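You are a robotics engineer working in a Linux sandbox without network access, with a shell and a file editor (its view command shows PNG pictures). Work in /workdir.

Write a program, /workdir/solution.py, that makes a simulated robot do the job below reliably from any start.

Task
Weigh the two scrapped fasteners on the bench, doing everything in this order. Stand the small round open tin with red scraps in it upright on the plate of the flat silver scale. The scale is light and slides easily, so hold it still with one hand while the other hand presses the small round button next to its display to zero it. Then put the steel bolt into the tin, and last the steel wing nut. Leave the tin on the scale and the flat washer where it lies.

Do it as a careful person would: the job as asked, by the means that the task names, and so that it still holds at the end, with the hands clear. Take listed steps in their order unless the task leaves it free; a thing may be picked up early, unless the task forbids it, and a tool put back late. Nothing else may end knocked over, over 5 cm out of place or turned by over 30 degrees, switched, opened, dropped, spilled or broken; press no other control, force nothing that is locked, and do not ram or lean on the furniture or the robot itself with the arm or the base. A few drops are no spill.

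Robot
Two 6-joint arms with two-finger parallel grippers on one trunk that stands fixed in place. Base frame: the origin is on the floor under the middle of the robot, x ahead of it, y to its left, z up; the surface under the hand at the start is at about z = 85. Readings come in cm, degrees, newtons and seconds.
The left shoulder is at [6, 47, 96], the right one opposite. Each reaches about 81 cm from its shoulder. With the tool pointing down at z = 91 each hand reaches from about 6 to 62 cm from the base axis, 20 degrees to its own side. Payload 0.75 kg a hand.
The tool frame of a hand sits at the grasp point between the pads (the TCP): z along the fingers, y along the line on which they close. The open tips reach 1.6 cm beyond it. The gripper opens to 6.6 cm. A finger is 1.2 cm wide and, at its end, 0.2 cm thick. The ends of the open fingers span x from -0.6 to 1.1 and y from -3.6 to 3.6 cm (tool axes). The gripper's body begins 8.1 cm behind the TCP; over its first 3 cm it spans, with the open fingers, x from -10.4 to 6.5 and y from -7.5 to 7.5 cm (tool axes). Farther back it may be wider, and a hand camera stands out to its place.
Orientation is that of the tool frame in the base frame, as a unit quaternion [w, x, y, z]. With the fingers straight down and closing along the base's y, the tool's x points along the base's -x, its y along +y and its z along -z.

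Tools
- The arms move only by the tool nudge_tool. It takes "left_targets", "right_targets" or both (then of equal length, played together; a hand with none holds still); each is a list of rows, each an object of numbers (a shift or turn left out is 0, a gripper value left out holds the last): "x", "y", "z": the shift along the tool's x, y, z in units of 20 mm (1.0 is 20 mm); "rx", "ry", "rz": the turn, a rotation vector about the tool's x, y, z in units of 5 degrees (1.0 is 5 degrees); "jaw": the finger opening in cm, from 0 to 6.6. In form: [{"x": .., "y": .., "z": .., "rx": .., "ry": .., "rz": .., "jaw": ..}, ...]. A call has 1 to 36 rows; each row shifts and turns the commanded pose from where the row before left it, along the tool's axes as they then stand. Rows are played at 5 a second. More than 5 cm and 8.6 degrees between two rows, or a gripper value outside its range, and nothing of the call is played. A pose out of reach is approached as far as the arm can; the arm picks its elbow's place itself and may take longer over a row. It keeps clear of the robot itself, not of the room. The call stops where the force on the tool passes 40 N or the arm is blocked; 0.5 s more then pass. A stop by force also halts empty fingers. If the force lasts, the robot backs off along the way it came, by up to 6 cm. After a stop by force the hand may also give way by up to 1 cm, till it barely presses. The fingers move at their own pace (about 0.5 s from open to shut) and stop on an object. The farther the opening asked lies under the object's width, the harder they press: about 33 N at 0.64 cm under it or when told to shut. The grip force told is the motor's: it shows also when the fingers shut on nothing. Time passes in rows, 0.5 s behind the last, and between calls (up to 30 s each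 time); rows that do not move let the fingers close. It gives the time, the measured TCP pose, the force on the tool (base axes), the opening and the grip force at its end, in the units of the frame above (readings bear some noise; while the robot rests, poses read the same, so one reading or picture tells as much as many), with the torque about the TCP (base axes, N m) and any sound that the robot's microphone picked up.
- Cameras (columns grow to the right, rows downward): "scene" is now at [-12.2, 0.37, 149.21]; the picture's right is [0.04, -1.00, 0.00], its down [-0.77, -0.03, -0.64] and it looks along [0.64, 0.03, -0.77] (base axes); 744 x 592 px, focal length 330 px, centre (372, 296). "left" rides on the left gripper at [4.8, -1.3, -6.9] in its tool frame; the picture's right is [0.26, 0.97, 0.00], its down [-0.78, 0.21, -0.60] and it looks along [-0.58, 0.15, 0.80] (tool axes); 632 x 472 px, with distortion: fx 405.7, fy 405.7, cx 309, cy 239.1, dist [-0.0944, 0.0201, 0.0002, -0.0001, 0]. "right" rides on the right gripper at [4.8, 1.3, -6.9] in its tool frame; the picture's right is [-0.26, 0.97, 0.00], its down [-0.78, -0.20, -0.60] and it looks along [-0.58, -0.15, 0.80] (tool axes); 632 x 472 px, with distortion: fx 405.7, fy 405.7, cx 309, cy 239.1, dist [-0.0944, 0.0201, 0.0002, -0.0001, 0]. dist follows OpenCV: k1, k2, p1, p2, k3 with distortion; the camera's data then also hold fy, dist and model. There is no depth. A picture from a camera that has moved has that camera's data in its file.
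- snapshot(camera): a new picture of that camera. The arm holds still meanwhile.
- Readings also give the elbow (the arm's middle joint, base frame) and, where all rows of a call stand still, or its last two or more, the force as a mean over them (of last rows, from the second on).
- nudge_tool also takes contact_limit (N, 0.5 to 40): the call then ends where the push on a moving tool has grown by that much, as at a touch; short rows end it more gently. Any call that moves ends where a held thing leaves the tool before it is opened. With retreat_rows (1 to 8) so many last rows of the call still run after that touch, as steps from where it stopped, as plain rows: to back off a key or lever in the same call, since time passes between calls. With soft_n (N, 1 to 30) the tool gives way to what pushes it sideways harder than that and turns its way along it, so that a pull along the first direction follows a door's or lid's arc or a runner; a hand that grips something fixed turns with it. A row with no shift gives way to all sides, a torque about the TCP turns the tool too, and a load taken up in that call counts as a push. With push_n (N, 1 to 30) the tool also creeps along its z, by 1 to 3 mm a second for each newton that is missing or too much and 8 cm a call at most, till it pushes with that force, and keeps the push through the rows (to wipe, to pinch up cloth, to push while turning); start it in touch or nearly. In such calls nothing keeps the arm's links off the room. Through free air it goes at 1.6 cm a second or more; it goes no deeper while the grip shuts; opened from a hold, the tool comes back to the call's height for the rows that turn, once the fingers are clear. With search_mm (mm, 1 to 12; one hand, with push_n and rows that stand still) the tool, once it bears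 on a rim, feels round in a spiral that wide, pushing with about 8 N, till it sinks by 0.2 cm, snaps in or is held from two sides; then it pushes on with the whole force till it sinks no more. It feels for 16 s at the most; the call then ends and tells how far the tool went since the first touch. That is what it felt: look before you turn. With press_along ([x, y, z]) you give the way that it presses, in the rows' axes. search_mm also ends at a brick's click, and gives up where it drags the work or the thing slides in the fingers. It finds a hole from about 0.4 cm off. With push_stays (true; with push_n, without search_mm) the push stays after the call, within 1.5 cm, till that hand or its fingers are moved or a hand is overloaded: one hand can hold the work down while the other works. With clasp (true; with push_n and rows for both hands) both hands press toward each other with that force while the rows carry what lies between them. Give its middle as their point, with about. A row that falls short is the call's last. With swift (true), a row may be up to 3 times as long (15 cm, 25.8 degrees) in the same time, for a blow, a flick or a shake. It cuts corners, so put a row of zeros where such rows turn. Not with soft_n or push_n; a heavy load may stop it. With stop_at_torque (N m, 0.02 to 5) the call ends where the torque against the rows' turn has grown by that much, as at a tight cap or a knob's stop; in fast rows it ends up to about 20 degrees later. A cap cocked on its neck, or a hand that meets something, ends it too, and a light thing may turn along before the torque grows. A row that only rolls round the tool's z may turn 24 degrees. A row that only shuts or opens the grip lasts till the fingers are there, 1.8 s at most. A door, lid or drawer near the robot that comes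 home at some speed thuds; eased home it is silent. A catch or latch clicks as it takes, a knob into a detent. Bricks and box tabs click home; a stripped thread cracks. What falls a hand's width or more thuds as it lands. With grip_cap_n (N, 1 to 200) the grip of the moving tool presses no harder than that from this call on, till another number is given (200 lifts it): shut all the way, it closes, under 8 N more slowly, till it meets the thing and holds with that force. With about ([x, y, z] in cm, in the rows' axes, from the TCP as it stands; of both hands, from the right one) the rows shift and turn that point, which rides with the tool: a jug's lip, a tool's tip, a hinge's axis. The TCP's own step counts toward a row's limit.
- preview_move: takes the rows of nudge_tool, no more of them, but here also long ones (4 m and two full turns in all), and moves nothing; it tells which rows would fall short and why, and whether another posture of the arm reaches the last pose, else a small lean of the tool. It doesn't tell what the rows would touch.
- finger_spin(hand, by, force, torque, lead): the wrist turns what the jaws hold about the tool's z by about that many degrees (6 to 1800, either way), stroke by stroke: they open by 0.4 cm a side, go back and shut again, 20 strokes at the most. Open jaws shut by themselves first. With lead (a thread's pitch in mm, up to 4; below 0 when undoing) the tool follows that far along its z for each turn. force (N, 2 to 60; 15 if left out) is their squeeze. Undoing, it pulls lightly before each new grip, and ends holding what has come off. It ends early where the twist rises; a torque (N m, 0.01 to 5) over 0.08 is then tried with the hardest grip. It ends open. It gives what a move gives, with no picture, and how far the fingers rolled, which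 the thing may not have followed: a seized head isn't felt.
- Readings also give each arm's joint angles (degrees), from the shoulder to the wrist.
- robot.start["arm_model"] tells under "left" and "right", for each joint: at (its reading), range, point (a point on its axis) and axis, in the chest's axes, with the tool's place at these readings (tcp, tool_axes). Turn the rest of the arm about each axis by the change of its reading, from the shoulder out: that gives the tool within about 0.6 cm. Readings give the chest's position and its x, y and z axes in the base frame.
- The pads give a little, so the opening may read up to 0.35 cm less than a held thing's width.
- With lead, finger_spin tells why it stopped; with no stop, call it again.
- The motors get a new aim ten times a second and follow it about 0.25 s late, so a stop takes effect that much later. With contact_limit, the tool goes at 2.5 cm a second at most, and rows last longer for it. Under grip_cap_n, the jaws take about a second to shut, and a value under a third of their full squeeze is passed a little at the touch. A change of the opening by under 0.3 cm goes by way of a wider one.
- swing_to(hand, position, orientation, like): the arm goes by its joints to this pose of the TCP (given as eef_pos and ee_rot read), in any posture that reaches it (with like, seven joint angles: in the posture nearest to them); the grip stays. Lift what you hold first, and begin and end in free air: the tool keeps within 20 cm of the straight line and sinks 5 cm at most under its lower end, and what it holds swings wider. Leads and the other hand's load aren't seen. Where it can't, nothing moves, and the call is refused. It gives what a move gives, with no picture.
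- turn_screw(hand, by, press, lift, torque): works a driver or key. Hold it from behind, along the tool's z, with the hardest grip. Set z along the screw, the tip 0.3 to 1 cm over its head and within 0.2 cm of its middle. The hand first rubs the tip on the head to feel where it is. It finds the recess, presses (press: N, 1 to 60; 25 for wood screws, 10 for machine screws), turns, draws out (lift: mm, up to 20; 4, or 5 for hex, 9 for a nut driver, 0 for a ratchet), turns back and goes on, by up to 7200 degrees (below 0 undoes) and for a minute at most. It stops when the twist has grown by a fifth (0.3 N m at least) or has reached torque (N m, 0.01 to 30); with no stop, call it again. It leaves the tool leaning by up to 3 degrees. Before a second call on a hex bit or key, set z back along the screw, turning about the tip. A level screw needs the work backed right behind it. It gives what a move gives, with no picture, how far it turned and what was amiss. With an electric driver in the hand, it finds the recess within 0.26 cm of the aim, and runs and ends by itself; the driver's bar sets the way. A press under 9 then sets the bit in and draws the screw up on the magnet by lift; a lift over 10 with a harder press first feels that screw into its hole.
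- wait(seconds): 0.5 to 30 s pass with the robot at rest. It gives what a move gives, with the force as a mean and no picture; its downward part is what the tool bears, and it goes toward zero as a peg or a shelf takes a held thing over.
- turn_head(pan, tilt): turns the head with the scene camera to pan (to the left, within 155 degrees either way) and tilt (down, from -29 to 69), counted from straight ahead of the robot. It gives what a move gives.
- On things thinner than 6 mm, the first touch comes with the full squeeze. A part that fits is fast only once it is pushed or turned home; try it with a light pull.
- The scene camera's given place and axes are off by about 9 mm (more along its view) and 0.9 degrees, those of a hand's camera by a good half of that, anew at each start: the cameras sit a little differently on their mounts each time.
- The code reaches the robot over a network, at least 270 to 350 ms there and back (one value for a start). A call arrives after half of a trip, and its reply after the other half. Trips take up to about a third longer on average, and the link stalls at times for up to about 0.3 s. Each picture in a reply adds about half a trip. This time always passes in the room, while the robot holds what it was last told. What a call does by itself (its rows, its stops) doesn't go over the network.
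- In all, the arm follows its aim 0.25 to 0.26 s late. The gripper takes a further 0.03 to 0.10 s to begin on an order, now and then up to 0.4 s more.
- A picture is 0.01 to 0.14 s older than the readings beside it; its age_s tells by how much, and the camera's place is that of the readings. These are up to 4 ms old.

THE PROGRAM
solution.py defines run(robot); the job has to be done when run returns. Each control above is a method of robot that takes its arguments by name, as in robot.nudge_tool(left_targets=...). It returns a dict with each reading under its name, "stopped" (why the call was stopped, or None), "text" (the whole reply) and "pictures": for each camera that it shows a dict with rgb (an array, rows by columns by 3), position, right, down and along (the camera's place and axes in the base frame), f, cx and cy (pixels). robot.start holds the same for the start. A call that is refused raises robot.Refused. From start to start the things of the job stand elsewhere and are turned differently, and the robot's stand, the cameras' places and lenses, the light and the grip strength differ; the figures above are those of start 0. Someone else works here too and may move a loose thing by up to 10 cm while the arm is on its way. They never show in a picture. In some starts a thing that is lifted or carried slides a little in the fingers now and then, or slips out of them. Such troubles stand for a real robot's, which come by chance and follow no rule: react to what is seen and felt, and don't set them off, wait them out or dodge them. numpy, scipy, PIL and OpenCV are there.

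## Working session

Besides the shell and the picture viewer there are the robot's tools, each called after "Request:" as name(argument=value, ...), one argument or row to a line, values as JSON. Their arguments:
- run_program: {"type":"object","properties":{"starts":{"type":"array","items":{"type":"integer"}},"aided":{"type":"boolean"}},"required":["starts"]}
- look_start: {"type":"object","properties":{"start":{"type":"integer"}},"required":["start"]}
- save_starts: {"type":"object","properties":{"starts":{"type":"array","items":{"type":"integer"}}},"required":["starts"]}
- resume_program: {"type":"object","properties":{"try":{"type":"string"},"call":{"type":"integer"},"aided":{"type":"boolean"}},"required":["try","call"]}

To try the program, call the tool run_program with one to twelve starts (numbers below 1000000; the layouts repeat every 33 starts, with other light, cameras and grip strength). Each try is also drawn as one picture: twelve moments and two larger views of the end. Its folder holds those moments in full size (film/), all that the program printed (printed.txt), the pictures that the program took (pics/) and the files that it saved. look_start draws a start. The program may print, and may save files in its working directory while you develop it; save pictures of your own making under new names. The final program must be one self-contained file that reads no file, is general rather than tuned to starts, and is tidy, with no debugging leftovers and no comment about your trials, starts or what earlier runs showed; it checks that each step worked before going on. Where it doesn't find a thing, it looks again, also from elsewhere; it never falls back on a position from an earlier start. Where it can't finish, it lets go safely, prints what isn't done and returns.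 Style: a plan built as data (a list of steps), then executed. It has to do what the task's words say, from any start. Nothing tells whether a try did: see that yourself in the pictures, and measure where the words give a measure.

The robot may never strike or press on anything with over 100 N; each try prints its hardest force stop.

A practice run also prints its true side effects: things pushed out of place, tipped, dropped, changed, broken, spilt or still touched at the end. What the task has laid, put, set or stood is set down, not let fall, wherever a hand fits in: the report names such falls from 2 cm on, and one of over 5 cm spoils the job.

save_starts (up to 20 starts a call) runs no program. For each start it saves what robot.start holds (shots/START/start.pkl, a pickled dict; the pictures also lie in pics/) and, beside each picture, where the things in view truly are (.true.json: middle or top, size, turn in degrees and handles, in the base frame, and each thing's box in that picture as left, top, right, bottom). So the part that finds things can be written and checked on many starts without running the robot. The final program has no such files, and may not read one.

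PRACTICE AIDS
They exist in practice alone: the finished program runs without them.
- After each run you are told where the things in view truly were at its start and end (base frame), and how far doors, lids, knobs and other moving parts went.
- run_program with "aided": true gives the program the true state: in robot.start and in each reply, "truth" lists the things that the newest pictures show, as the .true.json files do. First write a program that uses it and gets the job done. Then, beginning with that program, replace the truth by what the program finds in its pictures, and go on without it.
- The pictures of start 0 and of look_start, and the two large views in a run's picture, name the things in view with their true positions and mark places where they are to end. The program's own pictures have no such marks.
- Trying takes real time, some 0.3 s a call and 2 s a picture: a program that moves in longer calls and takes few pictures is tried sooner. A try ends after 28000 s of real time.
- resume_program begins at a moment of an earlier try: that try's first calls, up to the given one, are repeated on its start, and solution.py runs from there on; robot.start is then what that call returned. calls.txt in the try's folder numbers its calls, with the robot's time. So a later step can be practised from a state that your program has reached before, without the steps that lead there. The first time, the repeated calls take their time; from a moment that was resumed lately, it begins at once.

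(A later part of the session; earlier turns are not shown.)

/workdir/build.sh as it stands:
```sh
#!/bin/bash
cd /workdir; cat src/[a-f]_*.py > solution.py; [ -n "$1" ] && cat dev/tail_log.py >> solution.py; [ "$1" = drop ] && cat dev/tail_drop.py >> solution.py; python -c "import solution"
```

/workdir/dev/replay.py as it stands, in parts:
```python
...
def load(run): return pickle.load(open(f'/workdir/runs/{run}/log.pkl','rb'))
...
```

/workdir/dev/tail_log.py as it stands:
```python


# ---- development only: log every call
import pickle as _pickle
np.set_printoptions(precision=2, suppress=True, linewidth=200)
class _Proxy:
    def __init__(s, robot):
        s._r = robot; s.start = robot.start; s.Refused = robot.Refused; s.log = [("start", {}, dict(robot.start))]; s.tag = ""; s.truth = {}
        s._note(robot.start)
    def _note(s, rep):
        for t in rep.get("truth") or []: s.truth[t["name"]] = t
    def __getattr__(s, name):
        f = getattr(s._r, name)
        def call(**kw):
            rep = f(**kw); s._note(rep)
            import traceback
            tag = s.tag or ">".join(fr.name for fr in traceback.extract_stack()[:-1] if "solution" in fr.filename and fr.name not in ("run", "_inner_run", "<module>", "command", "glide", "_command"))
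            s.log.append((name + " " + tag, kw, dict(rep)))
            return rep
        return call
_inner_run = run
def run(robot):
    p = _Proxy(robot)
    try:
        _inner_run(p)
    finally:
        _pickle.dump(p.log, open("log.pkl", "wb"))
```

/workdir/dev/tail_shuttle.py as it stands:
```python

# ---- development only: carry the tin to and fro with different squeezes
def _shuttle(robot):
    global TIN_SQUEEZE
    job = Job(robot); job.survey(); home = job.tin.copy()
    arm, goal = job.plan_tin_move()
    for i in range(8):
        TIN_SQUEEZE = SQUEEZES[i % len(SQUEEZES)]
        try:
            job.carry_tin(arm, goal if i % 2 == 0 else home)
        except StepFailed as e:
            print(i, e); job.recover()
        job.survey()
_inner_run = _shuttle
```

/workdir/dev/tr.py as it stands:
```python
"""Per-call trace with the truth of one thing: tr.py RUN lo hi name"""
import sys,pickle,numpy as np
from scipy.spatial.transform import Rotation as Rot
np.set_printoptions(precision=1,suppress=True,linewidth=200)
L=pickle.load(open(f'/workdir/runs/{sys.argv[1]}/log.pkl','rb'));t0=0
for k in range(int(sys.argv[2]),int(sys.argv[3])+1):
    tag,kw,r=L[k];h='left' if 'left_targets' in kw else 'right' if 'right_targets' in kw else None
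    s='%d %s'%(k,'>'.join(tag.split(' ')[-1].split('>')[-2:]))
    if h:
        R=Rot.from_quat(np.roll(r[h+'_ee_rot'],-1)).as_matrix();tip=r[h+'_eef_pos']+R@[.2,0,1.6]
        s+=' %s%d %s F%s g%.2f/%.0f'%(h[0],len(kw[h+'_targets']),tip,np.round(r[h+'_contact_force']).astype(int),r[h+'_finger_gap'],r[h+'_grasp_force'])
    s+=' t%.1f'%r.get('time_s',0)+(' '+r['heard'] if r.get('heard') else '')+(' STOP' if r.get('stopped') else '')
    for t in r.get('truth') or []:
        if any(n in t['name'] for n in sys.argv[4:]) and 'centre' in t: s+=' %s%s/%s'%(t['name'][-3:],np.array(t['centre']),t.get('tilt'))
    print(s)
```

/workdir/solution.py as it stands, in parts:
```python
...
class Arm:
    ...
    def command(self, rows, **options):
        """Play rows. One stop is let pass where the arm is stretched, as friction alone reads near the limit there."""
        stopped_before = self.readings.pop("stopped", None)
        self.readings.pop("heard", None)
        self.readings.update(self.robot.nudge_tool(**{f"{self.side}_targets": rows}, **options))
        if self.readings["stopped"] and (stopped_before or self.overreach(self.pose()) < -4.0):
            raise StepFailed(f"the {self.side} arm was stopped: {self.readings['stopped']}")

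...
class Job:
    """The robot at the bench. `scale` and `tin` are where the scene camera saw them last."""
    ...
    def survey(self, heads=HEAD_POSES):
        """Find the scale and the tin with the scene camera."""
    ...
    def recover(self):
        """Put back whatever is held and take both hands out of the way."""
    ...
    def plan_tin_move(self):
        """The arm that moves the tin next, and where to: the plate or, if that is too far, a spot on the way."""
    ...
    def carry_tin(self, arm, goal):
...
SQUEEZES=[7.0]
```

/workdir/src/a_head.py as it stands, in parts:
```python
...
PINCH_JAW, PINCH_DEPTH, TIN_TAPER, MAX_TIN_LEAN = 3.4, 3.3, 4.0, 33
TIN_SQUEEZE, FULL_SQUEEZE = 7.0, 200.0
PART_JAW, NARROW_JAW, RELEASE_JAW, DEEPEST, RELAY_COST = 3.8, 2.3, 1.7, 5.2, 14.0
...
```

```bash
cd /workdir && python dev/shuttle.py runs/022_*; python dev/tr.py 022_start230 17 30 tin cap | sed 's/cap\[[^]]*\]//g'
```

```text
runs/022_start193
 k18 cap 7.0 rel [0.4 0.1 0.4] maxtilt 3 gap 0.39-0.39 F 8-8 caps [0.0, 2.1, 2.2] -> [0.1, 2.1, 2.2] [0, 0, 0]
 k50 cap 7.0 rel [0.4 0.5 0.5] maxtilt 1 gap 0.26-0.34 F 6-8 caps [0.3, 2.0, 2.4] -> [0.2, 2.1, 2.3] [0, 0, 0]
 k80 cap 7.0 rel [0.5 0.3 1.6] maxtilt 4 gap 0.26-0.26 F 8-8 caps [0.4, 2.0, 2.5] -> [0.4, 2.0, 2.5] [0, 0, 0]
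 k116 cap 7.0 rel [ 0.5 -0.1  0. ] maxtilt 4 gap 0.26-0.31 F 6-8 caps [0.3, 1.9, 2.6] -> [0.2, 2.0, 2.5] [0, 0, 0]
 k145 cap 7.0 rel [0.4 0.1 1.5] maxtilt 3 gap 0.26-0.29 F 5-9 caps [0.1, 2.1, 2.5] -> [0.1, 2.2, 2.5] [0, 0, 0]
 k181 cap 7.0 rel [0.6 0.8 0.8] maxtilt 3 gap 0.23-0.29 F 8-33 caps [0.4, 2.1, 2.7] -> [0.4, 2.2, 2.6] [0, 0, 0]
 k212 cap 7.0 rel [0.5 0.2 0.3] maxtilt 4 gap 0.26-0.29 F 7-9 caps [0.4, 2.1, 2.7] -> [0.2, 2.3, 2.5] [0, 0, 0]
 k242 cap 7.0 rel [0.4 0.6 0.5] maxtilt 4 gap 0.26-0.31 F 12-14 caps [0.3, 1.3, 2.7] -> [0.2, 1.6, 2.5] [0, 0, 0]
runs/022_start230
 k38 cap 7.0 rel [0.2 0.3 0.2] maxtilt 2 gap 0.26-0.26 F 7-8 caps [1.1, 1.8, 2.6] -> [1.1, 1.8, 2.5] [0, 0, 0]
 k65 cap 7.0 rel [ 0.1 -0.1  0.1] maxtilt 3 gap 0.33-0.33 F 7-8 caps [1.2, 1.7, 2.7] -> [1.1, 1.7, 2.7] [0, 0, 0]
 k101 cap 7.0 rel [0.1 0.4 0.4] maxtilt 4 gap 0.30-0.30 F 7-8 caps [1.3, 1.6, 2.9] -> [1.2, 1.7, 2.8] [0, 0, 0]
 k132 cap 7.0 rel [ 0.1 -0.3 -0. ] maxtilt 6 gap 0.33-0.37 F 6-8 caps [1.3, 1.7, 2.6] -> [1.2, 1.9, 2.6] [0, 0, 0]
 k166 cap 7.0 rel [-0.3 -0.3 -0. ] maxtilt 6 gap 0.30-0.30 F 6-8 caps [1.3, 1.9, 2.7] -> [1.3, 1.9, 2.6] [0, 0, 0]
 k195 cap 7.0 rel [ 0.3 -1.  -0.4] maxtilt 5 gap 0.30-0.33 F 5-8 caps [1.2, 1.9, 2.6] -> [2.0, 2.3, 2.5] [0, 0, 0]
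 k231 cap 7.0 rel [-0.1 -1.8 -0.5] maxtilt 7 gap 0.26-0.30 F 5-16 caps [2.1, 2.4] -> [2.2, 2.4] [0, 0]
runs/022_start233
 k18 cap 7.0 rel [0.1 0.1 0.6] maxtilt 3 gap 0.34-0.38 F 7-8 caps [0.1, 2.1, 2.1] -> [0.0, 2.1, 2.1] [0, 0, 0]
 k53 cap 7.0 rel [ 0.3 -0.4 -0.3] maxtilt 2 gap 0.27-0.27 F 8-9 caps [0.0, 2.1, 2.1] -> [0.1, 2.1, 2.2] [0, 0, 0]
 k82 cap 7.0 rel [ 0.2 -0.1  0.1] maxtilt 2 gap 0.27-0.27 F 8-8 caps [0.1, 2.0, 2.1] -> [0.1, 2.0, 2.1] [0, 0, 0]
 k117 cap 7.0 rel [0.4 0.2 0.3] maxtilt 2 gap 0.27-0.27 F 5-6 caps [0.2, 2.0, 2.1] -> [0.2, 2.0, 2.2] [0, 0, 0]
 k145 cap 7.0 rel [0.2 0.3 0.5] maxtilt 2 gap 0.27-0.27 F 8-9 caps [0.1, 2.1, 2.1] -> [0.1, 2.0, 2.1] [0, 0, 0]
 k175 cap 7.0 rel [0.6 0.5 0.5] maxtilt 3 gap 0.23-0.27 F 8-33 caps [0.1, 2.0, 2.1] -> [0.2, 2.1, 2.1] [0, 0, 0]
 k204 cap 7.0 rel [ 0.3 -1.5 -0.1] maxtilt 3 gap 0.27-0.46 F 2-9 caps [0.1, 2.1, 2.1] -> [0.8, 1.0, 2.7] [0, 0, 0]
 k234 cap 7.0 rel [1.3 1.2 1.1] maxtilt 3 gap 0.27-0.27 F 7-8 caps [0.8, 1.2, 2.8] -> [0.9, 1.0, 2.8] [0, 0, 0]
17 carry_tin>lower l2 [23.4 22.5 89.5] F[1 0 7] g3.40/0 t34.5 tin[27.3 23.6 88.5]/0 /0 /0
18 carry_tin>lower l2 [23.7 22.1 88.5] F[0 0 7] g3.40/0 t35.8 tin[27.3 23.6 88.5]/0 /0 /0
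19 carry_tin>grip l1 [23.5 22.1 88.3] F[-1 -1  6] g0.37/7 t39.2 tin[27.2 23.5 88.5]/0 /0 /0
20 carry_tin>move l5 [23.4 22.5 92.3] F[ 2 -4 -8] g0.22/7 t41.7 tin[27.5 23.5 88.5]/1 /1 /1
21 carry_tin>move l1 [23.6 22.2 93.1] F[0 3 0] g0.00/0 t43.1 STOP tin[27.5 23.5 88.5]/0 /0 /0
22 travel>move l2 [23.5 22.3 97.9] F[ 2 -2 -8] g0.00/0 t44.4 tin[27.5 23.5 88.5]/0 /0 /0
23 travel>move l1 [23.6 22.2 99.2] F[ 0 -3 -9] g0.00/0 t45.4 tin[27.5 23.5 88.5]/0 /0 /0
24 travel>move l14 [ 23.8  49.9 107.8] F[-8 -2 -9] g0.00/0 t49.1 tin[27.5 23.5 88.5]/0 /0 /0
25 park>set_jaw l1 [ 23.7  50.  107.7] F[ 2 -2  1] g6.55/0 t51.5 tin[27.5 23.5 88.5]/0 /0 /0
26 survey>scene_view t0.0 tin[27.5 23.5 88.5]/0 /0 /0
27 travel>move l9 [ 25.4  26.6 103.3] F[-7  8 -5] g6.55/0 t55.3 tin[27.5 23.5 88.5]/0 /0 /0
28 sight_tin>look t0.0 tin[27.5 23.5 88.5]/0 /0 /0 /0
29 carry_tin>set_jaw l1 [ 25.6  26.4 103.3] F[-5  5 -1] g3.37/0 t58.8 tin[27.5 23.5 88.5]/0 /0 /0 /0
30 travel>move l5 [22.9 22.3 99.5] F[1 0 6] g3.37/0 t60.6 tin[27.5 23.5 88.5]/0 /0 /0 /0
```

```bash
cd /workdir && ./build.sh dev; cat dev/tail_shuttle.py >> solution.py; echo "SQUEEZES=[200.0]" >> solution.py
```

```text
(no output)
```

Request:
run_program(
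  starts=[233,193,230],
  aided=true,
)

```text
start 233: the program ran to its end; ended at 417 s after 252 calls; force stops 0; side effects: none; picture: runs/023_start233/film.png
truly, at the start (base frame, cm): scrap tin middle [27.7, 28.8, 88.5], turned -35.0 degrees; check scale pan top [39.1, -2.5, 86.8], turned -82.0 degrees; check scale middle [37.3, -2.8, 85.9], turned -82.0 degrees; check scale tare button middle [29.6, -9.5, 86.9], slid to -0.0 (shut 0.0, open 0.2); bolt middle [35.0, -30.4, 85.9], turned 96.0 degrees; wing nut middle [33.7, -22.2, 86.0], turned 53.0 degrees; washer middle [27.0, 12.4, 85.1], turned -90.0 degrees; used post cap middle [27.7, 28.8, 86.0], turned -35.0 degrees; used post cap middle [29.3, 30.1, 86.0], turned -35.0 degrees; right bench drawer middle [37.9, 10.0, 71.9], slid to 0.0 (shut 0.0, open 38.0)
truly, at the end (base frame, cm): scrap tin middle [27.5, 28.3, 88.5], turned -44.0 degrees; check scale pan top [39.1, -2.6, 86.8], turned -82.0 degrees; check scale middle [37.3, -2.8, 85.9], turned -82.0 degrees; check scale tare button middle [29.6, -9.5, 86.9], slid to -0.0 (shut 0.0, open 0.2); bolt middle [35.0, -30.4, 85.9], turned 96.0 degrees; wing nut middle [33.7, -22.2, 86.0], turned 53.0 degrees; used post cap middle [29.3, 29.5, 86.0], turned -44.0 degrees; used post cap middle [27.5, 28.4, 86.0], turned -42.0 degrees; used post cap middle [25.8, 27.3, 86.0], turned -42.0 degrees; dark tray middle [61.5, 53.0, 87.5], turned -89.0 degrees
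truly, parts that move: check scale tare button slides from 0 (shut) to 2 (open) mm: -0 at the start, -0 to -0 on the way, -0 at the end; right bench drawer slides from 0 (shut) to 380 (open) mm: 0 at the start, 0 to 0 on the way, 0 at the end

start 193: the program ran to its end; ended at 409 s after 245 calls; force stops 0; side effects: post cap tipped; picture: runs/023_start193/film.png
truly, at the start (base frame, cm): scrap tin middle [30.1, 34.9, 88.5], turned -34.0 degrees; check scale pan top [45.1, 3.5, 86.8], turned -109.0 degrees; check scale middle [43.4, 4.1, 85.9], turned -109.0 degrees; check scale tare button middle [33.5, 1.8, 86.9], slid to -0.0 (shut 0.0, open 0.2); bolt middle [37.1, -27.3, 85.9], turned 60.0 degrees; wing nut middle [57.5, -16.8, 86.0], turned 109.0 degrees; washer middle [32.0, 23.9, 85.1], turned -90.0 degrees; used post cap middle [30.1, 34.9, 86.0], turned -34.0 degrees; used post cap middle [31.7, 36.2, 86.0], turned -34.0 degrees; right bench drawer middle [42.9, 0.0, 71.9], slid to 0.0 (shut 0.0, open 38.0)
truly, at the end (base frame, cm): scrap tin middle [31.1, 35.2, 88.5], turned -47.0 degrees; check scale pan top [45.1, 3.5, 86.8], turned -109.0 degrees; check scale middle [43.4, 4.1, 85.9], turned -109.0 degrees; check scale tare button middle [33.5, 1.7, 86.9], slid to -0.0 (shut 0.0, open 0.2); bolt middle [37.1, -27.3, 85.9], turned 60.0 degrees; wing nut middle [57.5, -16.8, 86.0], turned 109.0 degrees; used post cap middle [32.8, 36.4, 86.2], turned -56.0 degrees; used post cap middle [31.4, 35.7, 86.0], turned -50.0 degrees; used post cap middle [29.6, 34.2, 86.0], turned -44.0 degrees; washer middle [32.0, 23.9, 85.1], turned -90.0 degrees
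truly, parts that move: check scale tare button slides from 0 (shut) to 2 (open) mm: -0 at the start, -0 to -0 on the way, -0 at the end; right bench drawer slides from 0 (shut) to 380 (open) mm: 0 at the start, 0 to 0 on the way, 0 at the end

start 230: the program ran to its end; ended at 428 s after 244 calls; force stops 0; side effects: post cap tipped; picture: runs/023_start230/film.png
truly, at the start (base frame, cm): scrap tin middle [27.3, 23.6, 88.5], turned -103.0 degrees; check scale pan top [37.6, -9.7, 86.8], turned -56.0 degrees; check scale middle [36.1, -10.7, 85.9], turned -56.0 degrees; check scale tare button middle [32.0, -20.1, 86.9], slid to -0.0 (shut 0.0, open 0.2); bolt middle [32.1, -34.3, 85.9], turned 169.0 degrees; wing nut middle [45.5, -38.0, 86.0], turned -45.0 degrees; washer middle [27.0, 7.9, 85.1], turned -90.0 degrees; used post cap middle [29.1, 22.6, 86.0], turned -103.0 degrees; used post cap middle [27.3, 23.6, 86.0], turned -103.0 degrees; used post cap middle [25.5, 24.6, 86.0], turned -103.0 degrees; right bench drawer middle [37.9, 10.0, 71.9], slid to 0.0 (shut 0.0, open 38.0)
truly, at the end (base frame, cm): scrap tin middle [27.8, 24.0, 88.5], turned -101.0 degrees; check scale pan top [37.6, -9.7, 86.8], turned -56.0 degrees; check scale middle [36.1, -10.7, 85.9], turned -56.0 degrees; check scale tare button middle [32.0, -20.1, 86.9], slid to -0.0 (shut 0.0, open 0.2); bolt middle [32.1, -34.3, 85.9], turned 169.0 degrees; wing nut middle [45.5, -38.0, 86.0], turned -45.0 degrees; used post cap middle [27.6, 26.0, 86.0], turned -121.0 degrees; used post cap middle [29.0, 25.5, 86.2], turned -122.0 degrees; used post cap middle [30.0, 23.4, 86.0], turned -111.0 degrees; dark tray middle [61.5, 53.0, 87.5], turned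 -88.0 degrees
truly, parts that move: check scale tare button slides from 0 (shut) to 2 (open) mm: -0 at the start, -0 to -0 on the way, -0 at the end; right bench drawer slides from 0 (shut) to 380 (open) mm: 0 at the start, 0 to 0 on the way, 0 at the end
```

```bash
cd /workdir && python dev/shuttle.py runs/023_*
```

```text
runs/023_start193
 k18 cap 200.0 rel [ 0.3 -0.1 -0. ] maxtilt 3 gap 0.34-0.34 F 32-33 caps [0.3, 2.1, 2.1] -> [0.4, 2.1, 2.1] [0, 0, 0]
 k49 cap 200.0 rel [0.9 0.8 0.8] maxtilt 2 gap 0.21-0.21 F 33-33 caps [0.6, 2.0, 2.0] -> [0.5, 2.0, 2.1] [0, 0, 0]
 k78 cap 200.0 rel [0.4 0.  0.2] maxtilt 4 gap 0.21-0.21 F 33-33 caps [0.5, 1.9, 2.0] -> [0.5, 1.8, 2.2] [0, 0, 0]
 k109 cap 200.0 rel [0.2 0.5 0.4] maxtilt 3 gap 0.26-0.26 F 32-33 caps [0.5, 1.7, 2.2] -> [0.5, 1.6, 2.2] [0, 0, 0]
 k137 cap 200.0 rel [ 0.3 -0.1  0.1] maxtilt 5 gap 0.23-0.29 F 32-33 caps [0.5, 1.4, 2.2] -> [0.8, 1.3, 2.4] [0, 0, 0]
 k168 cap 200.0 rel [-0.1  0.3  0.2] maxtilt 3 gap 0.23-0.23 F 32-34 caps [0.7, 1.3, 2.3] -> [0.7, 1.2, 2.4] [0, 0, 0]
 k198 cap 200.0 rel [0.3 0.  0.1] maxtilt 4 gap 0.23-0.26 F 32-33 caps [0.7, 1.2, 2.4] -> [0.7, 1.2, 2.4] [0, 0, 0]
 k229 cap 200.0 rel [0.5 0.3 0.2] maxtilt 5 gap 0.23-0.23 F 32-34 caps [0.4, 1.4, 2.1] -> [0.6, 1.8, 2.1] [0, 0, 90]
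runs/023_start230
 k20 cap 200.0 rel [ 0.2 -0.1 -0.1] maxtilt 3 gap 0.37-0.37 F 29-30 caps [0.2, 2.0] -> [0.2, 1.9] [0, 0]
 k50 cap 200.0 rel [-0.1  0.2  0.2] maxtilt 3 gap 0.33-0.33 F 29-31 caps [0.2, 2.0] -> [0.2, 1.9] [0, 0]
 k80 cap 200.0 rel [ 0.1 -0.3 -0.3] maxtilt 2 gap 0.26-0.37 F 30-31 caps [0.3, 1.8] -> [0.2, 1.9] [0, 0]
 k108 cap 200.0 rel [-0.2 -1.5 -1.4] maxtilt 5 gap 0.22-0.37 F 30-30 caps [0.5, 1.7] -> [2.2, 2.8] [90, 0]
 k136 cap 200.0 rel [ 0.  -0.2 -0.2] maxtilt 3 gap 0.22-0.22 F 30-30 caps [1.8, 2.2, 2.6] -> [1.7, 2.0, 2.5] [0, 90, 0]
 k165 cap 200.0 rel [-0.1  0.2  0.2] maxtilt 6 gap 0.30-0.33 F 30-30 caps [1.7, 2.0, 2.4] -> [1.8, 1.9, 2.4] [0, 90, 0]
 k195 cap 200.0 rel [ 0.2 -0.1 -0.1] maxtilt 3 gap 0.22-0.22 F 30-30 caps [1.9, 1.9, 2.3] -> [1.9, 1.9, 2.3] [0, 90, 0]
 k227 cap 200.0 rel [ 0.1 -1.3 -1.2] maxtilt 12 gap 0.22-0.22 F 30-30 caps [1.9, 1.9, 2.3] -> [1.9, 2.0, 2.3] [0, 90, 0]
runs/023_start233
 k18 cap 200.0 rel [0.2 0.2 0.3] maxtilt 2 gap 0.34-0.34 F 32-34 caps [0.0, 2.1, 2.1] -> [0.1, 1.9, 2.2] [0, 0, 0]
 k50 cap 200.0 rel [0.9 0.8 0.8] maxtilt 2 gap 0.34-0.34 F 33-34 caps [0.1, 1.9, 2.2] -> [0.1, 2.0, 2.2] [0, 0, 0]
 k79 cap 200.0 rel [0.2 0.2 0.3] maxtilt 2 gap 0.30-0.30 F 33-34 caps [0.1, 1.9, 2.1] -> [0.2, 1.9, 2.2] [0, 0, 0]
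 k107 cap 200.0 rel [ 1.2 -0.1  0. ] maxtilt 2 gap 0.19-0.27 F 32-34 caps [0.2, 2.0, 2.1] -> [0.2, 1.9, 2.2] [0, 0, 0]
 k136 cap 200.0 rel [0.1 0.1 0.2] maxtilt 2 gap 0.19-0.23 F 32-33 caps [0.3, 1.9, 2.3] -> [0.3, 1.9, 2.3] [0, 0, 0]
 k173 cap 200.0 rel [0.3 0.1 0.1] maxtilt 2 gap 0.23-0.23 F 33-34 caps [0.3, 1.9, 2.2] -> [0.2, 2.0, 2.1] [0, 0, 0]
 k201 cap 200.0 rel [0.5 0.3 0.4] maxtilt 4 gap 0.19-0.23 F 32-33 caps [0.2, 1.9, 2.2] -> [0.2, 1.9, 2.1] [0, 0, 0]
 k233 cap 200.0 rel [1.2 0.8 0.8] maxtilt 3 gap 0.19-0.23 F 33-34 caps [0.1, 1.9, 2.1] -> [0.1, 2.0, 2.2] [0, 0, 0]
```

```bash
cd /workdir && cat > dev/tail_shuttle2.py <<'E'

# ---- development only: hold the tin in the air for long, to see what a slide does to it
def _shuttle(robot):
    global TIN_SQUEEZE
    job = Job(robot); job.survey(); home = job.tin.copy()
    arm, goal = job.plan_tin_move()
    down = Job.set_down
    def slow_down(self, arm, pose):
        for j in range(4):
            arm.command([{"x": 0.6}] * 4 + [{"x": -0.6}] * 4 + [{"x": 0.6}] * 4 + [{"x": -0.6}] * 4 + [{"x": 0.6}] * 4 + [{"x": -0.6}] * 4)
        down(self, arm, pose)
    Job.set_down = slow_down
    for i in range(8):
        TIN_SQUEEZE = SQUEEZES[i % len(SQUEEZES)]
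        try:
            job.carry_tin(arm, home)
        except StepFailed as e:
            print(i, str(e)[:90]); job.recover()
        job.survey()
_inner_run = _shuttle
E
cat > dev/shuttle.py <<'E'
import sys,pickle,numpy as np
from scipy.spatial.transform import Rotation as Rot
np.set_printoptions(precision=1,suppress=True,linewidth=200)
for run in sys.argv[1:]:
    L=pickle.load(open(f'{run}/log.pkl','rb'));prev=None;print(run);n=0;T0=0
    for k,(tag,kw,r) in enumerate(L):
        t=tag.split(' ')[-1].split('>');h='left' if 'left_targets' in kw else 'right' if 'right_targets' in kw else None
        if not h: continue
        T=r.get('truth') or [];tin=[x for x in T if x['name']=='scrap tin'];caps=[x for x in T if 'post cap' in x['name']]
        if not tin: continue
        R=Rot.from_quat(np.roll(r[h+'_ee_rot'],-1)).as_matrix();tip=r[h+'_eef_pos']+R@[.2,0,1.6];c=np.array(tin[0]['centre'])
        row=dict(k=k,rel=c[2]-tip[2],tilt=tin[0].get('tilt',0),gap=r[h+'_finger_gap'],F=r[h+'_grasp_force'],d=np.array([float(np.linalg.norm((np.array(x['centre'])-c)[:2])) for x in caps]),ct=[x.get('tilt') for x in caps],z=c[2],t=r['time_s'])
        if 'grip' in t: prev=row;cap=kw.get('grip_cap_n');n+=1;tg=row['t']
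        elif prev is not None:
            if 'let_go' in t: prev=None;continue
            T0+=row['t']-prev['t']
            mv=np.abs(row['d']-prev['d']).max() if len(row['d'])==len(prev['d']) and len(row['d']) else 0
            if (row['rel']-prev['rel']<-.45 and row['z']>89) or mv>.35 or row['gap']<.05 or abs(row['F']-prev['F'])>4:
                print('  k%d cap %s +%.0fs drel %.1f tilt %d gap %.2f F %.0f moved %.1f %s'%(k,cap,row['t']-tg,row['rel']-prev['rel'],row['tilt'],row['gap'],row['F'],mv,row['ct']))
            prev=row if row['gap']>.05 else None
    print('  carries',n,'held s %.0f'%T0)
E
python dev/shuttle.py runs/022_* runs/023_*; ./build.sh dev; cat dev/tail_shuttle2.py >> solution.py; echo "SQUEEZES=[7.0]" >> solution.py
```

```text
runs/022_start193
  k120 cap 7.0 +9s drel -0.6 tilt 4 gap 0.26 F 7 moved 0.1 [4, 4, 4]
  k182 cap 7.0 +2s drel -0.0 tilt 2 gap 0.29 F 8 moved 0.0 [2, 2, 2]
  carries 8 held s 181
runs/022_start230
  k20 cap 7.0 +2s drel -3.9 tilt 1 gap 0.22 F 7 moved 1.1 [1, 1]
  k21 cap 7.0 +4s drel -0.9 tilt 0 gap 0.00 F 0 moved 0.1 [0, 0]
  k198 cap 7.0 +6s drel -2.8 tilt 5 gap 0.30 F 5 moved 0.8 [5, 5, 5]
  k234 cap 7.0 +7s drel -1.9 tilt 5 gap 0.26 F 6 moved 0.0 [5, 5]
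  carries 8 held s 139
runs/022_start233
  k55 cap 7.0 +6s drel -0.6 tilt 2 gap 0.27 F 8 moved 0.0 [2, 2, 2]
  k176 cap 7.0 +2s drel 0.0 tilt 0 gap 0.27 F 9 moved 0.1 [0, 0, 0]
  k206 cap 7.0 +3s drel -0.8 tilt 3 gap 0.46 F 2 moved 0.9 [3, 19, 8]
  k207 cap 7.0 +6s drel -0.6 tilt 1 gap 0.27 F 8 moved 0.6 [1, 1, 1]
  k208 cap 7.0 +9s drel -0.6 tilt 1 gap 0.27 F 8 moved 0.1 [1, 1, 1]
  carries 8 held s 156
runs/023_start193
  k50 cap 200.0 +2s drel -0.5 tilt 2 gap 0.21 F 33 moved 0.1 [2, 2, 2]
  k230 cap 200.0 +2s drel -0.5 tilt 4 gap 0.23 F 33 moved 0.7 [4, 4, 92]
  carries 8 held s 149
runs/023_start230
  k110 cap 200.0 +6s drel -1.3 tilt 5 gap 0.37 F 30 moved 0.1 [22, 22]
  k111 cap 200.0 +7s drel -0.2 tilt 3 gap 0.30 F 30 moved 1.7 [93, 3]
  k229 cap 200.0 +6s drel -1.7 tilt 8 gap 0.22 F 30 moved 0.4 [8, 95, 8]
  carries 8 held s 145
runs/023_start233
  k110 cap 200.0 +6s drel -0.6 tilt 1 gap 0.19 F 32 moved 0.2 [1, 1, 1]
  k111 cap 200.0 +9s drel -0.7 tilt 1 gap 0.19 F 34 moved 0.1 [1, 1, 1]
  carries 8 held s 150
```

Request:
run_program(
  starts=[233,193,230],
  aided=true,
)

```text
start 233: the program ran to its end; ended at 522 s after 250 calls; force stops 0; side effects: none; picture: runs/024_start233/film.png
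truly, at the start (base frame, cm): scrap tin middle [27.7, 28.8, 88.5], turned -35.0 degrees; check scale pan top [39.1, -2.5, 86.8], turned -82.0 degrees; check scale middle [37.3, -2.8, 85.9], turned -82.0 degrees; check scale tare button middle [29.6, -9.5, 86.9], slid to -0.0 (shut 0.0, open 0.2); bolt middle [35.0, -30.4, 85.9], turned 96.0 degrees; wing nut middle [33.7, -22.2, 86.0], turned 53.0 degrees; washer middle [27.0, 12.4, 85.1], turned -90.0 degrees; used post cap middle [27.7, 28.8, 86.0], turned -35.0 degrees; used post cap middle [29.3, 30.1, 86.0], turned -35.0 degrees; right bench drawer middle [37.9, 10.0, 71.9], slid to 0.0 (shut 0.0, open 38.0)
truly, at the end (base frame, cm): scrap tin middle [27.6, 28.2, 88.5], turned -46.0 degrees; check scale pan top [39.1, -2.5, 86.8], turned -82.0 degrees; check scale middle [37.3, -2.8, 85.9], turned -82.0 degrees; check scale tare button middle [29.6, -9.5, 86.9], slid to -0.0 (shut 0.0, open 0.2); bolt middle [35.0, -30.4, 85.9], turned 96.0 degrees; wing nut middle [33.7, -22.2, 86.0], turned 53.0 degrees; used post cap middle [30.1, 29.1, 86.0], turned -63.0 degrees; used post cap middle [28.3, 28.3, 86.0], turned -50.0 degrees; used post cap middle [26.6, 27.4, 86.0], turned -42.0 degrees; dark tray middle [61.5, 53.0, 87.5], turned -89.0 degrees
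truly, parts that move: check scale tare button slides from 0 (shut) to 2 (open) mm: -0 at the start, -0 to -0 on the way, -0 at the end; right bench drawer slides from 0 (shut) to 380 (open) mm: 0 at the start, 0 to 0 on the way, 0 at the end

start 193: the program ran to its end; ended at 497 s after 242 calls; force stops 0; side effects: none; picture: runs/024_start193/film.png
truly, at the start (base frame, cm): scrap tin middle [30.1, 34.9, 88.5], turned -34.0 degrees; check scale pan top [45.1, 3.5, 86.8], turned -109.0 degrees; check scale middle [43.4, 4.1, 85.9], turned -109.0 degrees; check scale tare button middle [33.5, 1.8, 86.9], slid to -0.0 (shut 0.0, open 0.2); bolt middle [37.1, -27.3, 85.9], turned 60.0 degrees; wing nut middle [57.5, -16.8, 86.0], turned 109.0 degrees; washer middle [32.0, 23.9, 85.1], turned -90.0 degrees; used post cap middle [30.1, 34.9, 86.0], turned -34.0 degrees; used post cap middle [31.7, 36.2, 86.0], turned -34.0 degrees; right bench drawer middle [42.9, 0.0, 71.9], slid to 0.0 (shut 0.0, open 38.0)
truly, at the end (base frame, cm): scrap tin middle [31.0, 35.5, 88.5], turned -46.0 degrees; check scale pan top [45.1, 3.5, 86.8], turned -109.0 degrees; check scale middle [43.4, 4.1, 85.9], turned -109.0 degrees; check scale tare button middle [33.5, 1.8, 86.9], slid to -0.0 (shut 0.0, open 0.2); bolt middle [37.1, -27.3, 85.9], turned 60.0 degrees; wing nut middle [57.5, -16.8, 86.0], turned 109.0 degrees; used post cap middle [33.1, 37.0, 86.0], turned -49.0 degrees; used post cap middle [31.4, 33.9, 86.0], turned -59.0 degrees; used post cap middle [33.1, 34.4, 86.0], turned -51.0 degrees; washer middle [32.0, 23.9, 85.1], turned -90.0 degrees
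truly, parts that move: check scale tare button slides from 0 (shut) to 2 (open) mm: -0 at the start, -0 to -0 on the way, -0 at the end; right bench drawer slides from 0 (shut) to 380 (open) mm: 0 at the start, 0 to 0 on the way, 0 at the end
3 the left arm was stopped: stopped in row 20 (left hand): the held thing left the tool; the

start 230: the program ran to its end; ended at 538 s after 245 calls; force stops 0; side effects: none; picture: runs/024_start230/film.png
truly, at the start (base frame, cm): scrap tin middle [27.3, 23.6, 88.5], turned -103.0 degrees; check scale pan top [37.6, -9.7, 86.8], turned -56.0 degrees; check scale middle [36.1, -10.7, 85.9], turned -56.0 degrees; check scale tare button middle [32.0, -20.1, 86.9], slid to -0.0 (shut 0.0, open 0.2); bolt middle [32.1, -34.3, 85.9], turned 169.0 degrees; wing nut middle [45.5, -38.0, 86.0], turned -45.0 degrees; washer middle [27.0, 7.9, 85.1], turned -90.0 degrees; used post cap middle [29.1, 22.6, 86.0], turned -103.0 degrees; used post cap middle [27.3, 23.6, 86.0], turned -103.0 degrees; used post cap middle [25.5, 24.6, 86.0], turned -103.0 degrees; right bench drawer middle [37.9, 10.0, 71.9], slid to 0.0 (shut 0.0, open 38.0)
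truly, at the end (base frame, cm): scrap tin middle [27.5, 24.1, 88.5], turned -101.0 degrees; check scale pan top [37.6, -9.7, 86.8], turned -56.0 degrees; check scale middle [36.1, -10.7, 85.9], turned -56.0 degrees; bolt middle [32.1, -34.3, 85.9], turned 169.0 degrees; wing nut middle [45.5, -38.0, 86.0], turned -45.0 degrees; used post cap middle [25.5, 25.0, 86.0], turned -101.0 degrees; used post cap middle [27.3, 24.1, 86.0], turned -102.0 degrees; used post cap middle [29.1, 23.1, 86.0], turned -102.0 degrees; dark tray middle [61.5, 53.0, 87.5], turned -88.0 degrees
truly, parts that move: check scale tare button slides from 0 (shut) to 2 (open) mm: -0 at the start, -0 to -0 on the way, -0 at the end; right bench drawer slides from 0 (shut) to 380 (open) mm: 0 at the start, 0 to 0 on the way, 0 at the end
```

```bash
cd /workdir && python dev/shuttle.py runs/024_*
```

```text
runs/024_start193
  k55 cap 7.0 +20s drel -0.5 tilt 1 gap 0.26 F 8 moved 0.1 [1, 1, 1]
  k83 cap 7.0 +9s drel -0.6 tilt 3 gap 0.26 F 8 moved 0.1 [3, 3, 3]
  k85 cap 7.0 +20s drel -0.5 tilt 3 gap 0.26 F 7 moved 0.1 [3, 3, 3]
  k112 cap 7.0 +4s drel -3.1 tilt 1 gap 0.21 F 28 moved 1.5 [1, 1, 1]
  k114 cap 7.0 +9s drel -2.2 tilt 0 gap 0.00 F 0 moved 0.5 [0, 0, 0]
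  k170 cap 7.0 +30s drel 0.0 tilt 3 gap 0.34 F 8 moved 0.1 [3, 3, 3]
  carries 8 held s 258
runs/024_start230
  k84 cap 7.0 +15s drel -0.5 tilt 1 gap 0.26 F 7 moved 0.1 [1, 1, 1]
  k86 cap 7.0 +26s drel -0.5 tilt 0 gap 0.26 F 7 moved 0.1 [0, 0, 0]
  k171 cap 7.0 +9s drel -0.6 tilt 1 gap 0.26 F 7 moved 0.0 [1, 1, 1]
  k234 cap 7.0 +26s drel -0.5 tilt 0 gap 0.26 F 7 moved 0.1 [0, 0, 0]
  carries 8 held s 285
runs/024_start233
  k85 cap 7.0 +26s drel -0.7 tilt 1 gap 0.27 F 8 moved 0.0 [1, 1, 1]
  k109 cap 7.0 +2s drel -0.9 tilt 1 gap 0.30 F 6 moved 0.9 [1, 5, 34]
  k142 cap 7.0 +9s drel -0.5 tilt 0 gap 0.27 F 8 moved 0.1 [0, 0, 0]
  k170 cap 7.0 +2s drel 0.0 tilt 2 gap 0.27 F 9 moved 0.0 [2, 2, 2]
  k173 cap 7.0 +9s drel -0.7 tilt 0 gap 0.27 F 9 moved 0.1 [0, 0, 0]
  carries 8 held s 276
```

```bash
cd /workdir && cat > dev/tail_shuttle3.py <<'E'

# ---- development only: lift and set down the tin many times, to see what a slide does to it
def _shuttle(robot):
    global TIN_SQUEEZE
    job = Job(robot); job.survey(); home = job.tin.copy()
    arm, goal = job.plan_tin_move()
    down = Job.set_down
    def slow_down(self, arm, pose):
        arm.command([{"x": 0.9}] * 4 + [{"x": -0.9}] * 4 + [{"x": 0.9}] * 4 + [{"x": -0.9}] * 4)
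        down(self, arm, pose)
    Job.set_down = slow_down
    for i in range(20):
        TIN_SQUEEZE = SQUEEZES[i % len(SQUEEZES)]
        try:
            job.carry_tin(arm, home)
        except StepFailed as e:
            print(i, str(e)[:90]); job.recover(); job.survey()
_inner_run = _shuttle
E
sed -i "s/row\['rel'\]-prev\['rel'\]<-.45/row['rel']-prev['rel']<-.8/" dev/shuttle.py
./build.sh dev; cat dev/tail_shuttle3.py >> solution.py; echo "SQUEEZES=[10.0]" >> solution.py
```

```text
(no output)
```

Request:
run_program(
  starts=[233,193,230],
  aided=true,
)

```text
start 233: the program ran to its end; ended at 733 s after 464 calls; force stops 0; side effects: none; picture: runs/025_start233/film.png
truly, at the start (base frame, cm): scrap tin middle [27.7, 28.8, 88.5], turned -35.0 degrees; check scale pan top [39.1, -2.5, 86.8], turned -82.0 degrees; check scale middle [37.3, -2.8, 85.9], turned -82.0 degrees; check scale tare button middle [29.6, -9.5, 86.9], slid to -0.0 (shut 0.0, open 0.2); bolt middle [35.0, -30.4, 85.9], turned 96.0 degrees; wing nut middle [33.7, -22.2, 86.0], turned 53.0 degrees; washer middle [27.0, 12.4, 85.1], turned -90.0 degrees; used post cap middle [27.7, 28.8, 86.0], turned -35.0 degrees; used post cap middle [29.3, 30.1, 86.0], turned -35.0 degrees; right bench drawer middle [37.9, 10.0, 71.9], slid to 0.0 (shut 0.0, open 38.0)
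truly, at the end (base frame, cm): scrap tin middle [27.5, 28.3, 88.5], turned -45.0 degrees; check scale pan top [39.1, -2.5, 86.8], turned -82.0 degrees; check scale middle [37.3, -2.8, 85.9], turned -82.0 degrees; check scale tare button middle [29.6, -9.5, 86.9], slid to -0.0 (shut 0.0, open 0.2); bolt middle [35.0, -30.4, 85.9], turned 96.0 degrees; wing nut middle [33.7, -22.2, 86.0], turned 53.0 degrees; used post cap middle [27.4, 27.1, 86.0], turned -63.0 degrees; used post cap middle [28.4, 28.9, 86.0], turned -64.0 degrees; used post cap middle [30.0, 29.3, 86.0], turned -66.0 degrees; washer middle [27.0, 12.4, 85.1], turned -90.0 degrees; right bench drawer middle [37.9, 10.0, 71.9], slid to 0.0 (shut 0.0, open 38.0)
truly, parts that move: check scale tare button slides from 0 (shut) to 2 (open) mm: -0 at the start, -0 to -0 on the way, -0 at the end; right bench drawer slides from 0 (shut) to 380 (open) mm: 0 at the start, 0 to 0 on the way, 0 at the end

start 193: the program ran to its end; ended at 765 s after 480 calls; force stops 0; side effects: none; picture: runs/025_start193/film.png
truly, at the start (base frame, cm): scrap tin middle [30.1, 34.9, 88.5], turned -34.0 degrees; check scale pan top [45.1, 3.5, 86.8], turned -109.0 degrees; check scale middle [43.4, 4.1, 85.9], turned -109.0 degrees; check scale tare button middle [33.5, 1.8, 86.9], slid to -0.0 (shut 0.0, open 0.2); bolt middle [37.1, -27.3, 85.9], turned 60.0 degrees; wing nut middle [57.5, -16.8, 86.0], turned 109.0 degrees; washer middle [32.0, 23.9, 85.1], turned -90.0 degrees; used post cap middle [30.1, 34.9, 86.0], turned -34.0 degrees; used post cap middle [31.7, 36.2, 86.0], turned -34.0 degrees; right bench drawer middle [42.9, 0.0, 71.9], slid to 0.0 (shut 0.0, open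 38.0)
truly, at the end (base frame, cm): scrap tin middle [31.2, 35.2, 88.5], turned -46.0 degrees; check scale pan top [45.1, 3.5, 86.8], turned -109.0 degrees; check scale middle [43.4, 4.1, 85.9], turned -109.0 degrees; check scale tare button middle [33.5, 1.8, 86.9], slid to -0.0 (shut 0.0, open 0.2); bolt middle [37.1, -27.3, 85.9], turned 60.0 degrees; wing nut middle [57.5, -16.8, 86.0], turned 109.0 degrees; used post cap middle [29.5, 34.1, 86.0], turned -44.0 degrees; used post cap middle [32.1, 35.8, 86.0], turned -49.0 degrees; used post cap middle [33.3, 36.8, 86.0], turned -49.0 degrees; washer middle [32.0, 23.9, 85.1], turned -90.0 degrees; dark tray middle [66.5, 43.0, 87.5], turned -88.0 degrees; right bench drawer middle [42.9, 0.0, 71.9], slid to 0.0 (shut 0.0, open 38.0)
truly, parts that move: check scale tare button slides from 0 (shut) to 2 (open) mm: -0 at the start, -0 to -0 on the way, -0 at the end; right bench drawer slides from 0 (shut) to 380 (open) mm: 0 at the start, 0 to 0 on the way, 0 at the end

start 230: the program ran to its end; ended at 747 s after 461 calls; force stops 0; side effects: post cap tipped; picture: runs/025_start230/film.png
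truly, at the start (base frame, cm): scrap tin middle [27.3, 23.6, 88.5], turned -103.0 degrees; check scale pan top [37.6, -9.7, 86.8], turned -56.0 degrees; check scale middle [36.1, -10.7, 85.9], turned -56.0 degrees; check scale tare button middle [32.0, -20.1, 86.9], slid to -0.0 (shut 0.0, open 0.2); bolt middle [32.1, -34.3, 85.9], turned 169.0 degrees; wing nut middle [45.5, -38.0, 86.0], turned -45.0 degrees; washer middle [27.0, 7.9, 85.1], turned -90.0 degrees; used post cap middle [29.1, 22.6, 86.0], turned -103.0 degrees; used post cap middle [27.3, 23.6, 86.0], turned -103.0 degrees; used post cap middle [25.5, 24.6, 86.0], turned -103.0 degrees; right bench drawer middle [37.9, 10.0, 71.9], slid to 0.0 (shut 0.0, open 38.0)
truly, at the end (base frame, cm): scrap tin middle [27.4, 23.9, 88.5], turned -102.0 degrees; check scale pan top [37.6, -9.7, 86.8], turned -56.0 degrees; check scale middle [36.1, -10.7, 85.9], turned -56.0 degrees; check scale tare button middle [32.0, -20.1, 86.9], slid to -0.0 (shut 0.0, open 0.2); bolt middle [32.1, -34.3, 85.9], turned 169.0 degrees; wing nut middle [45.5, -38.0, 86.0], turned -45.0 degrees; used post cap middle [25.0, 24.7, 86.0], turned -114.0 degrees; used post cap middle [28.2, 25.6, 86.2], turned 68.0 degrees; used post cap middle [29.4, 23.5, 86.0], turned -88.0 degrees; washer middle [27.0, 7.9, 85.1], turned -90.0 degrees; right bench drawer middle [37.9, 10.0, 71.9], slid to 0.0 (shut 0.0, open 38.0)
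truly, parts that move: check scale tare button slides from 0 (shut) to 2 (open) mm: -0 at the start, -0 to -0 on the way, -0 at the end; right bench drawer slides from 0 (shut) to 380 (open) mm: 0 at the start, 0 to 0 on the way, 0 at the end
12 the left arm was stopped: stopped in row 7 (left hand): the held thing left the tool; the
```

```bash
cd /workdir && ls runs | tail -4; python dev/shuttle.py $(ls -d runs/* | tail -3)
```

```text
024_start233
025_start193
025_start230
025_start233
runs/025_start193
  k67 cap 10.0 +2s drel -0.9 tilt 1 gap 0.21 F 11 moved 1.0 [1, 1, 1]
  k161 cap 10.0 +2s drel -0.0 tilt 2 gap 0.26 F 11 moved 0.0 [2, 2, 2]
  k352 cap 10.0 +2s drel -0.1 tilt 3 gap 0.26 F 11 moved 0.1 [3, 3, 3]
  k355 cap 10.0 +7s drel -0.8 tilt 3 gap 0.26 F 11 moved 0.0 [3, 3, 3]
  k399 cap 10.0 +2s drel -0.0 tilt 2 gap 0.26 F 11 moved 0.1 [2, 2, 2]
  k470 cap 10.0 +2s drel -0.0 tilt 2 gap 0.26 F 11 moved 0.1 [2, 2, 2]
  k473 cap 10.0 +8s drel -1.3 tilt 0 gap 0.26 F 12 moved 0.1 [0, 0, 0]
  carries 20 held s 333
runs/025_start230
  k179 cap 10.0 +2s drel -0.0 tilt 2 gap 0.26 F 11 moved 0.1 [2, 2, 2]
  k294 cap 10.0 +6s drel -5.3 tilt 0 gap 0.00 F 24 moved 2.7 [90, 0, 0]
  carries 20 held s 333
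runs/025_start233
  k316 cap 10.0 +2s drel -1.3 tilt 1 gap 0.27 F 11 moved 0.8 [1, 1, 1]
  carries 20 held s 341
```

```bash
cd /workdir && sed -i 's/TIN_SQUEEZE, FULL_SQUEEZE = 7.0, 200.0/TIN_SQUEEZE, FULL_SQUEEZE = 9.0, 200.0/' src/a_head.py && ./build.sh dev && grep -n SQUEEZE solution.py
```

```text
43:TIN_SQUEEZE, FULL_SQUEEZE = 9.0, 200.0
1025:        self.grip(arm, "tin", TIN_SQUEEZE, PLATE + 2.6 + foot_to_tip)
1165:        self.grip(arm, part.name, FULL_SQUEEZE, SAFE_HEIGHT + 0.5)
```

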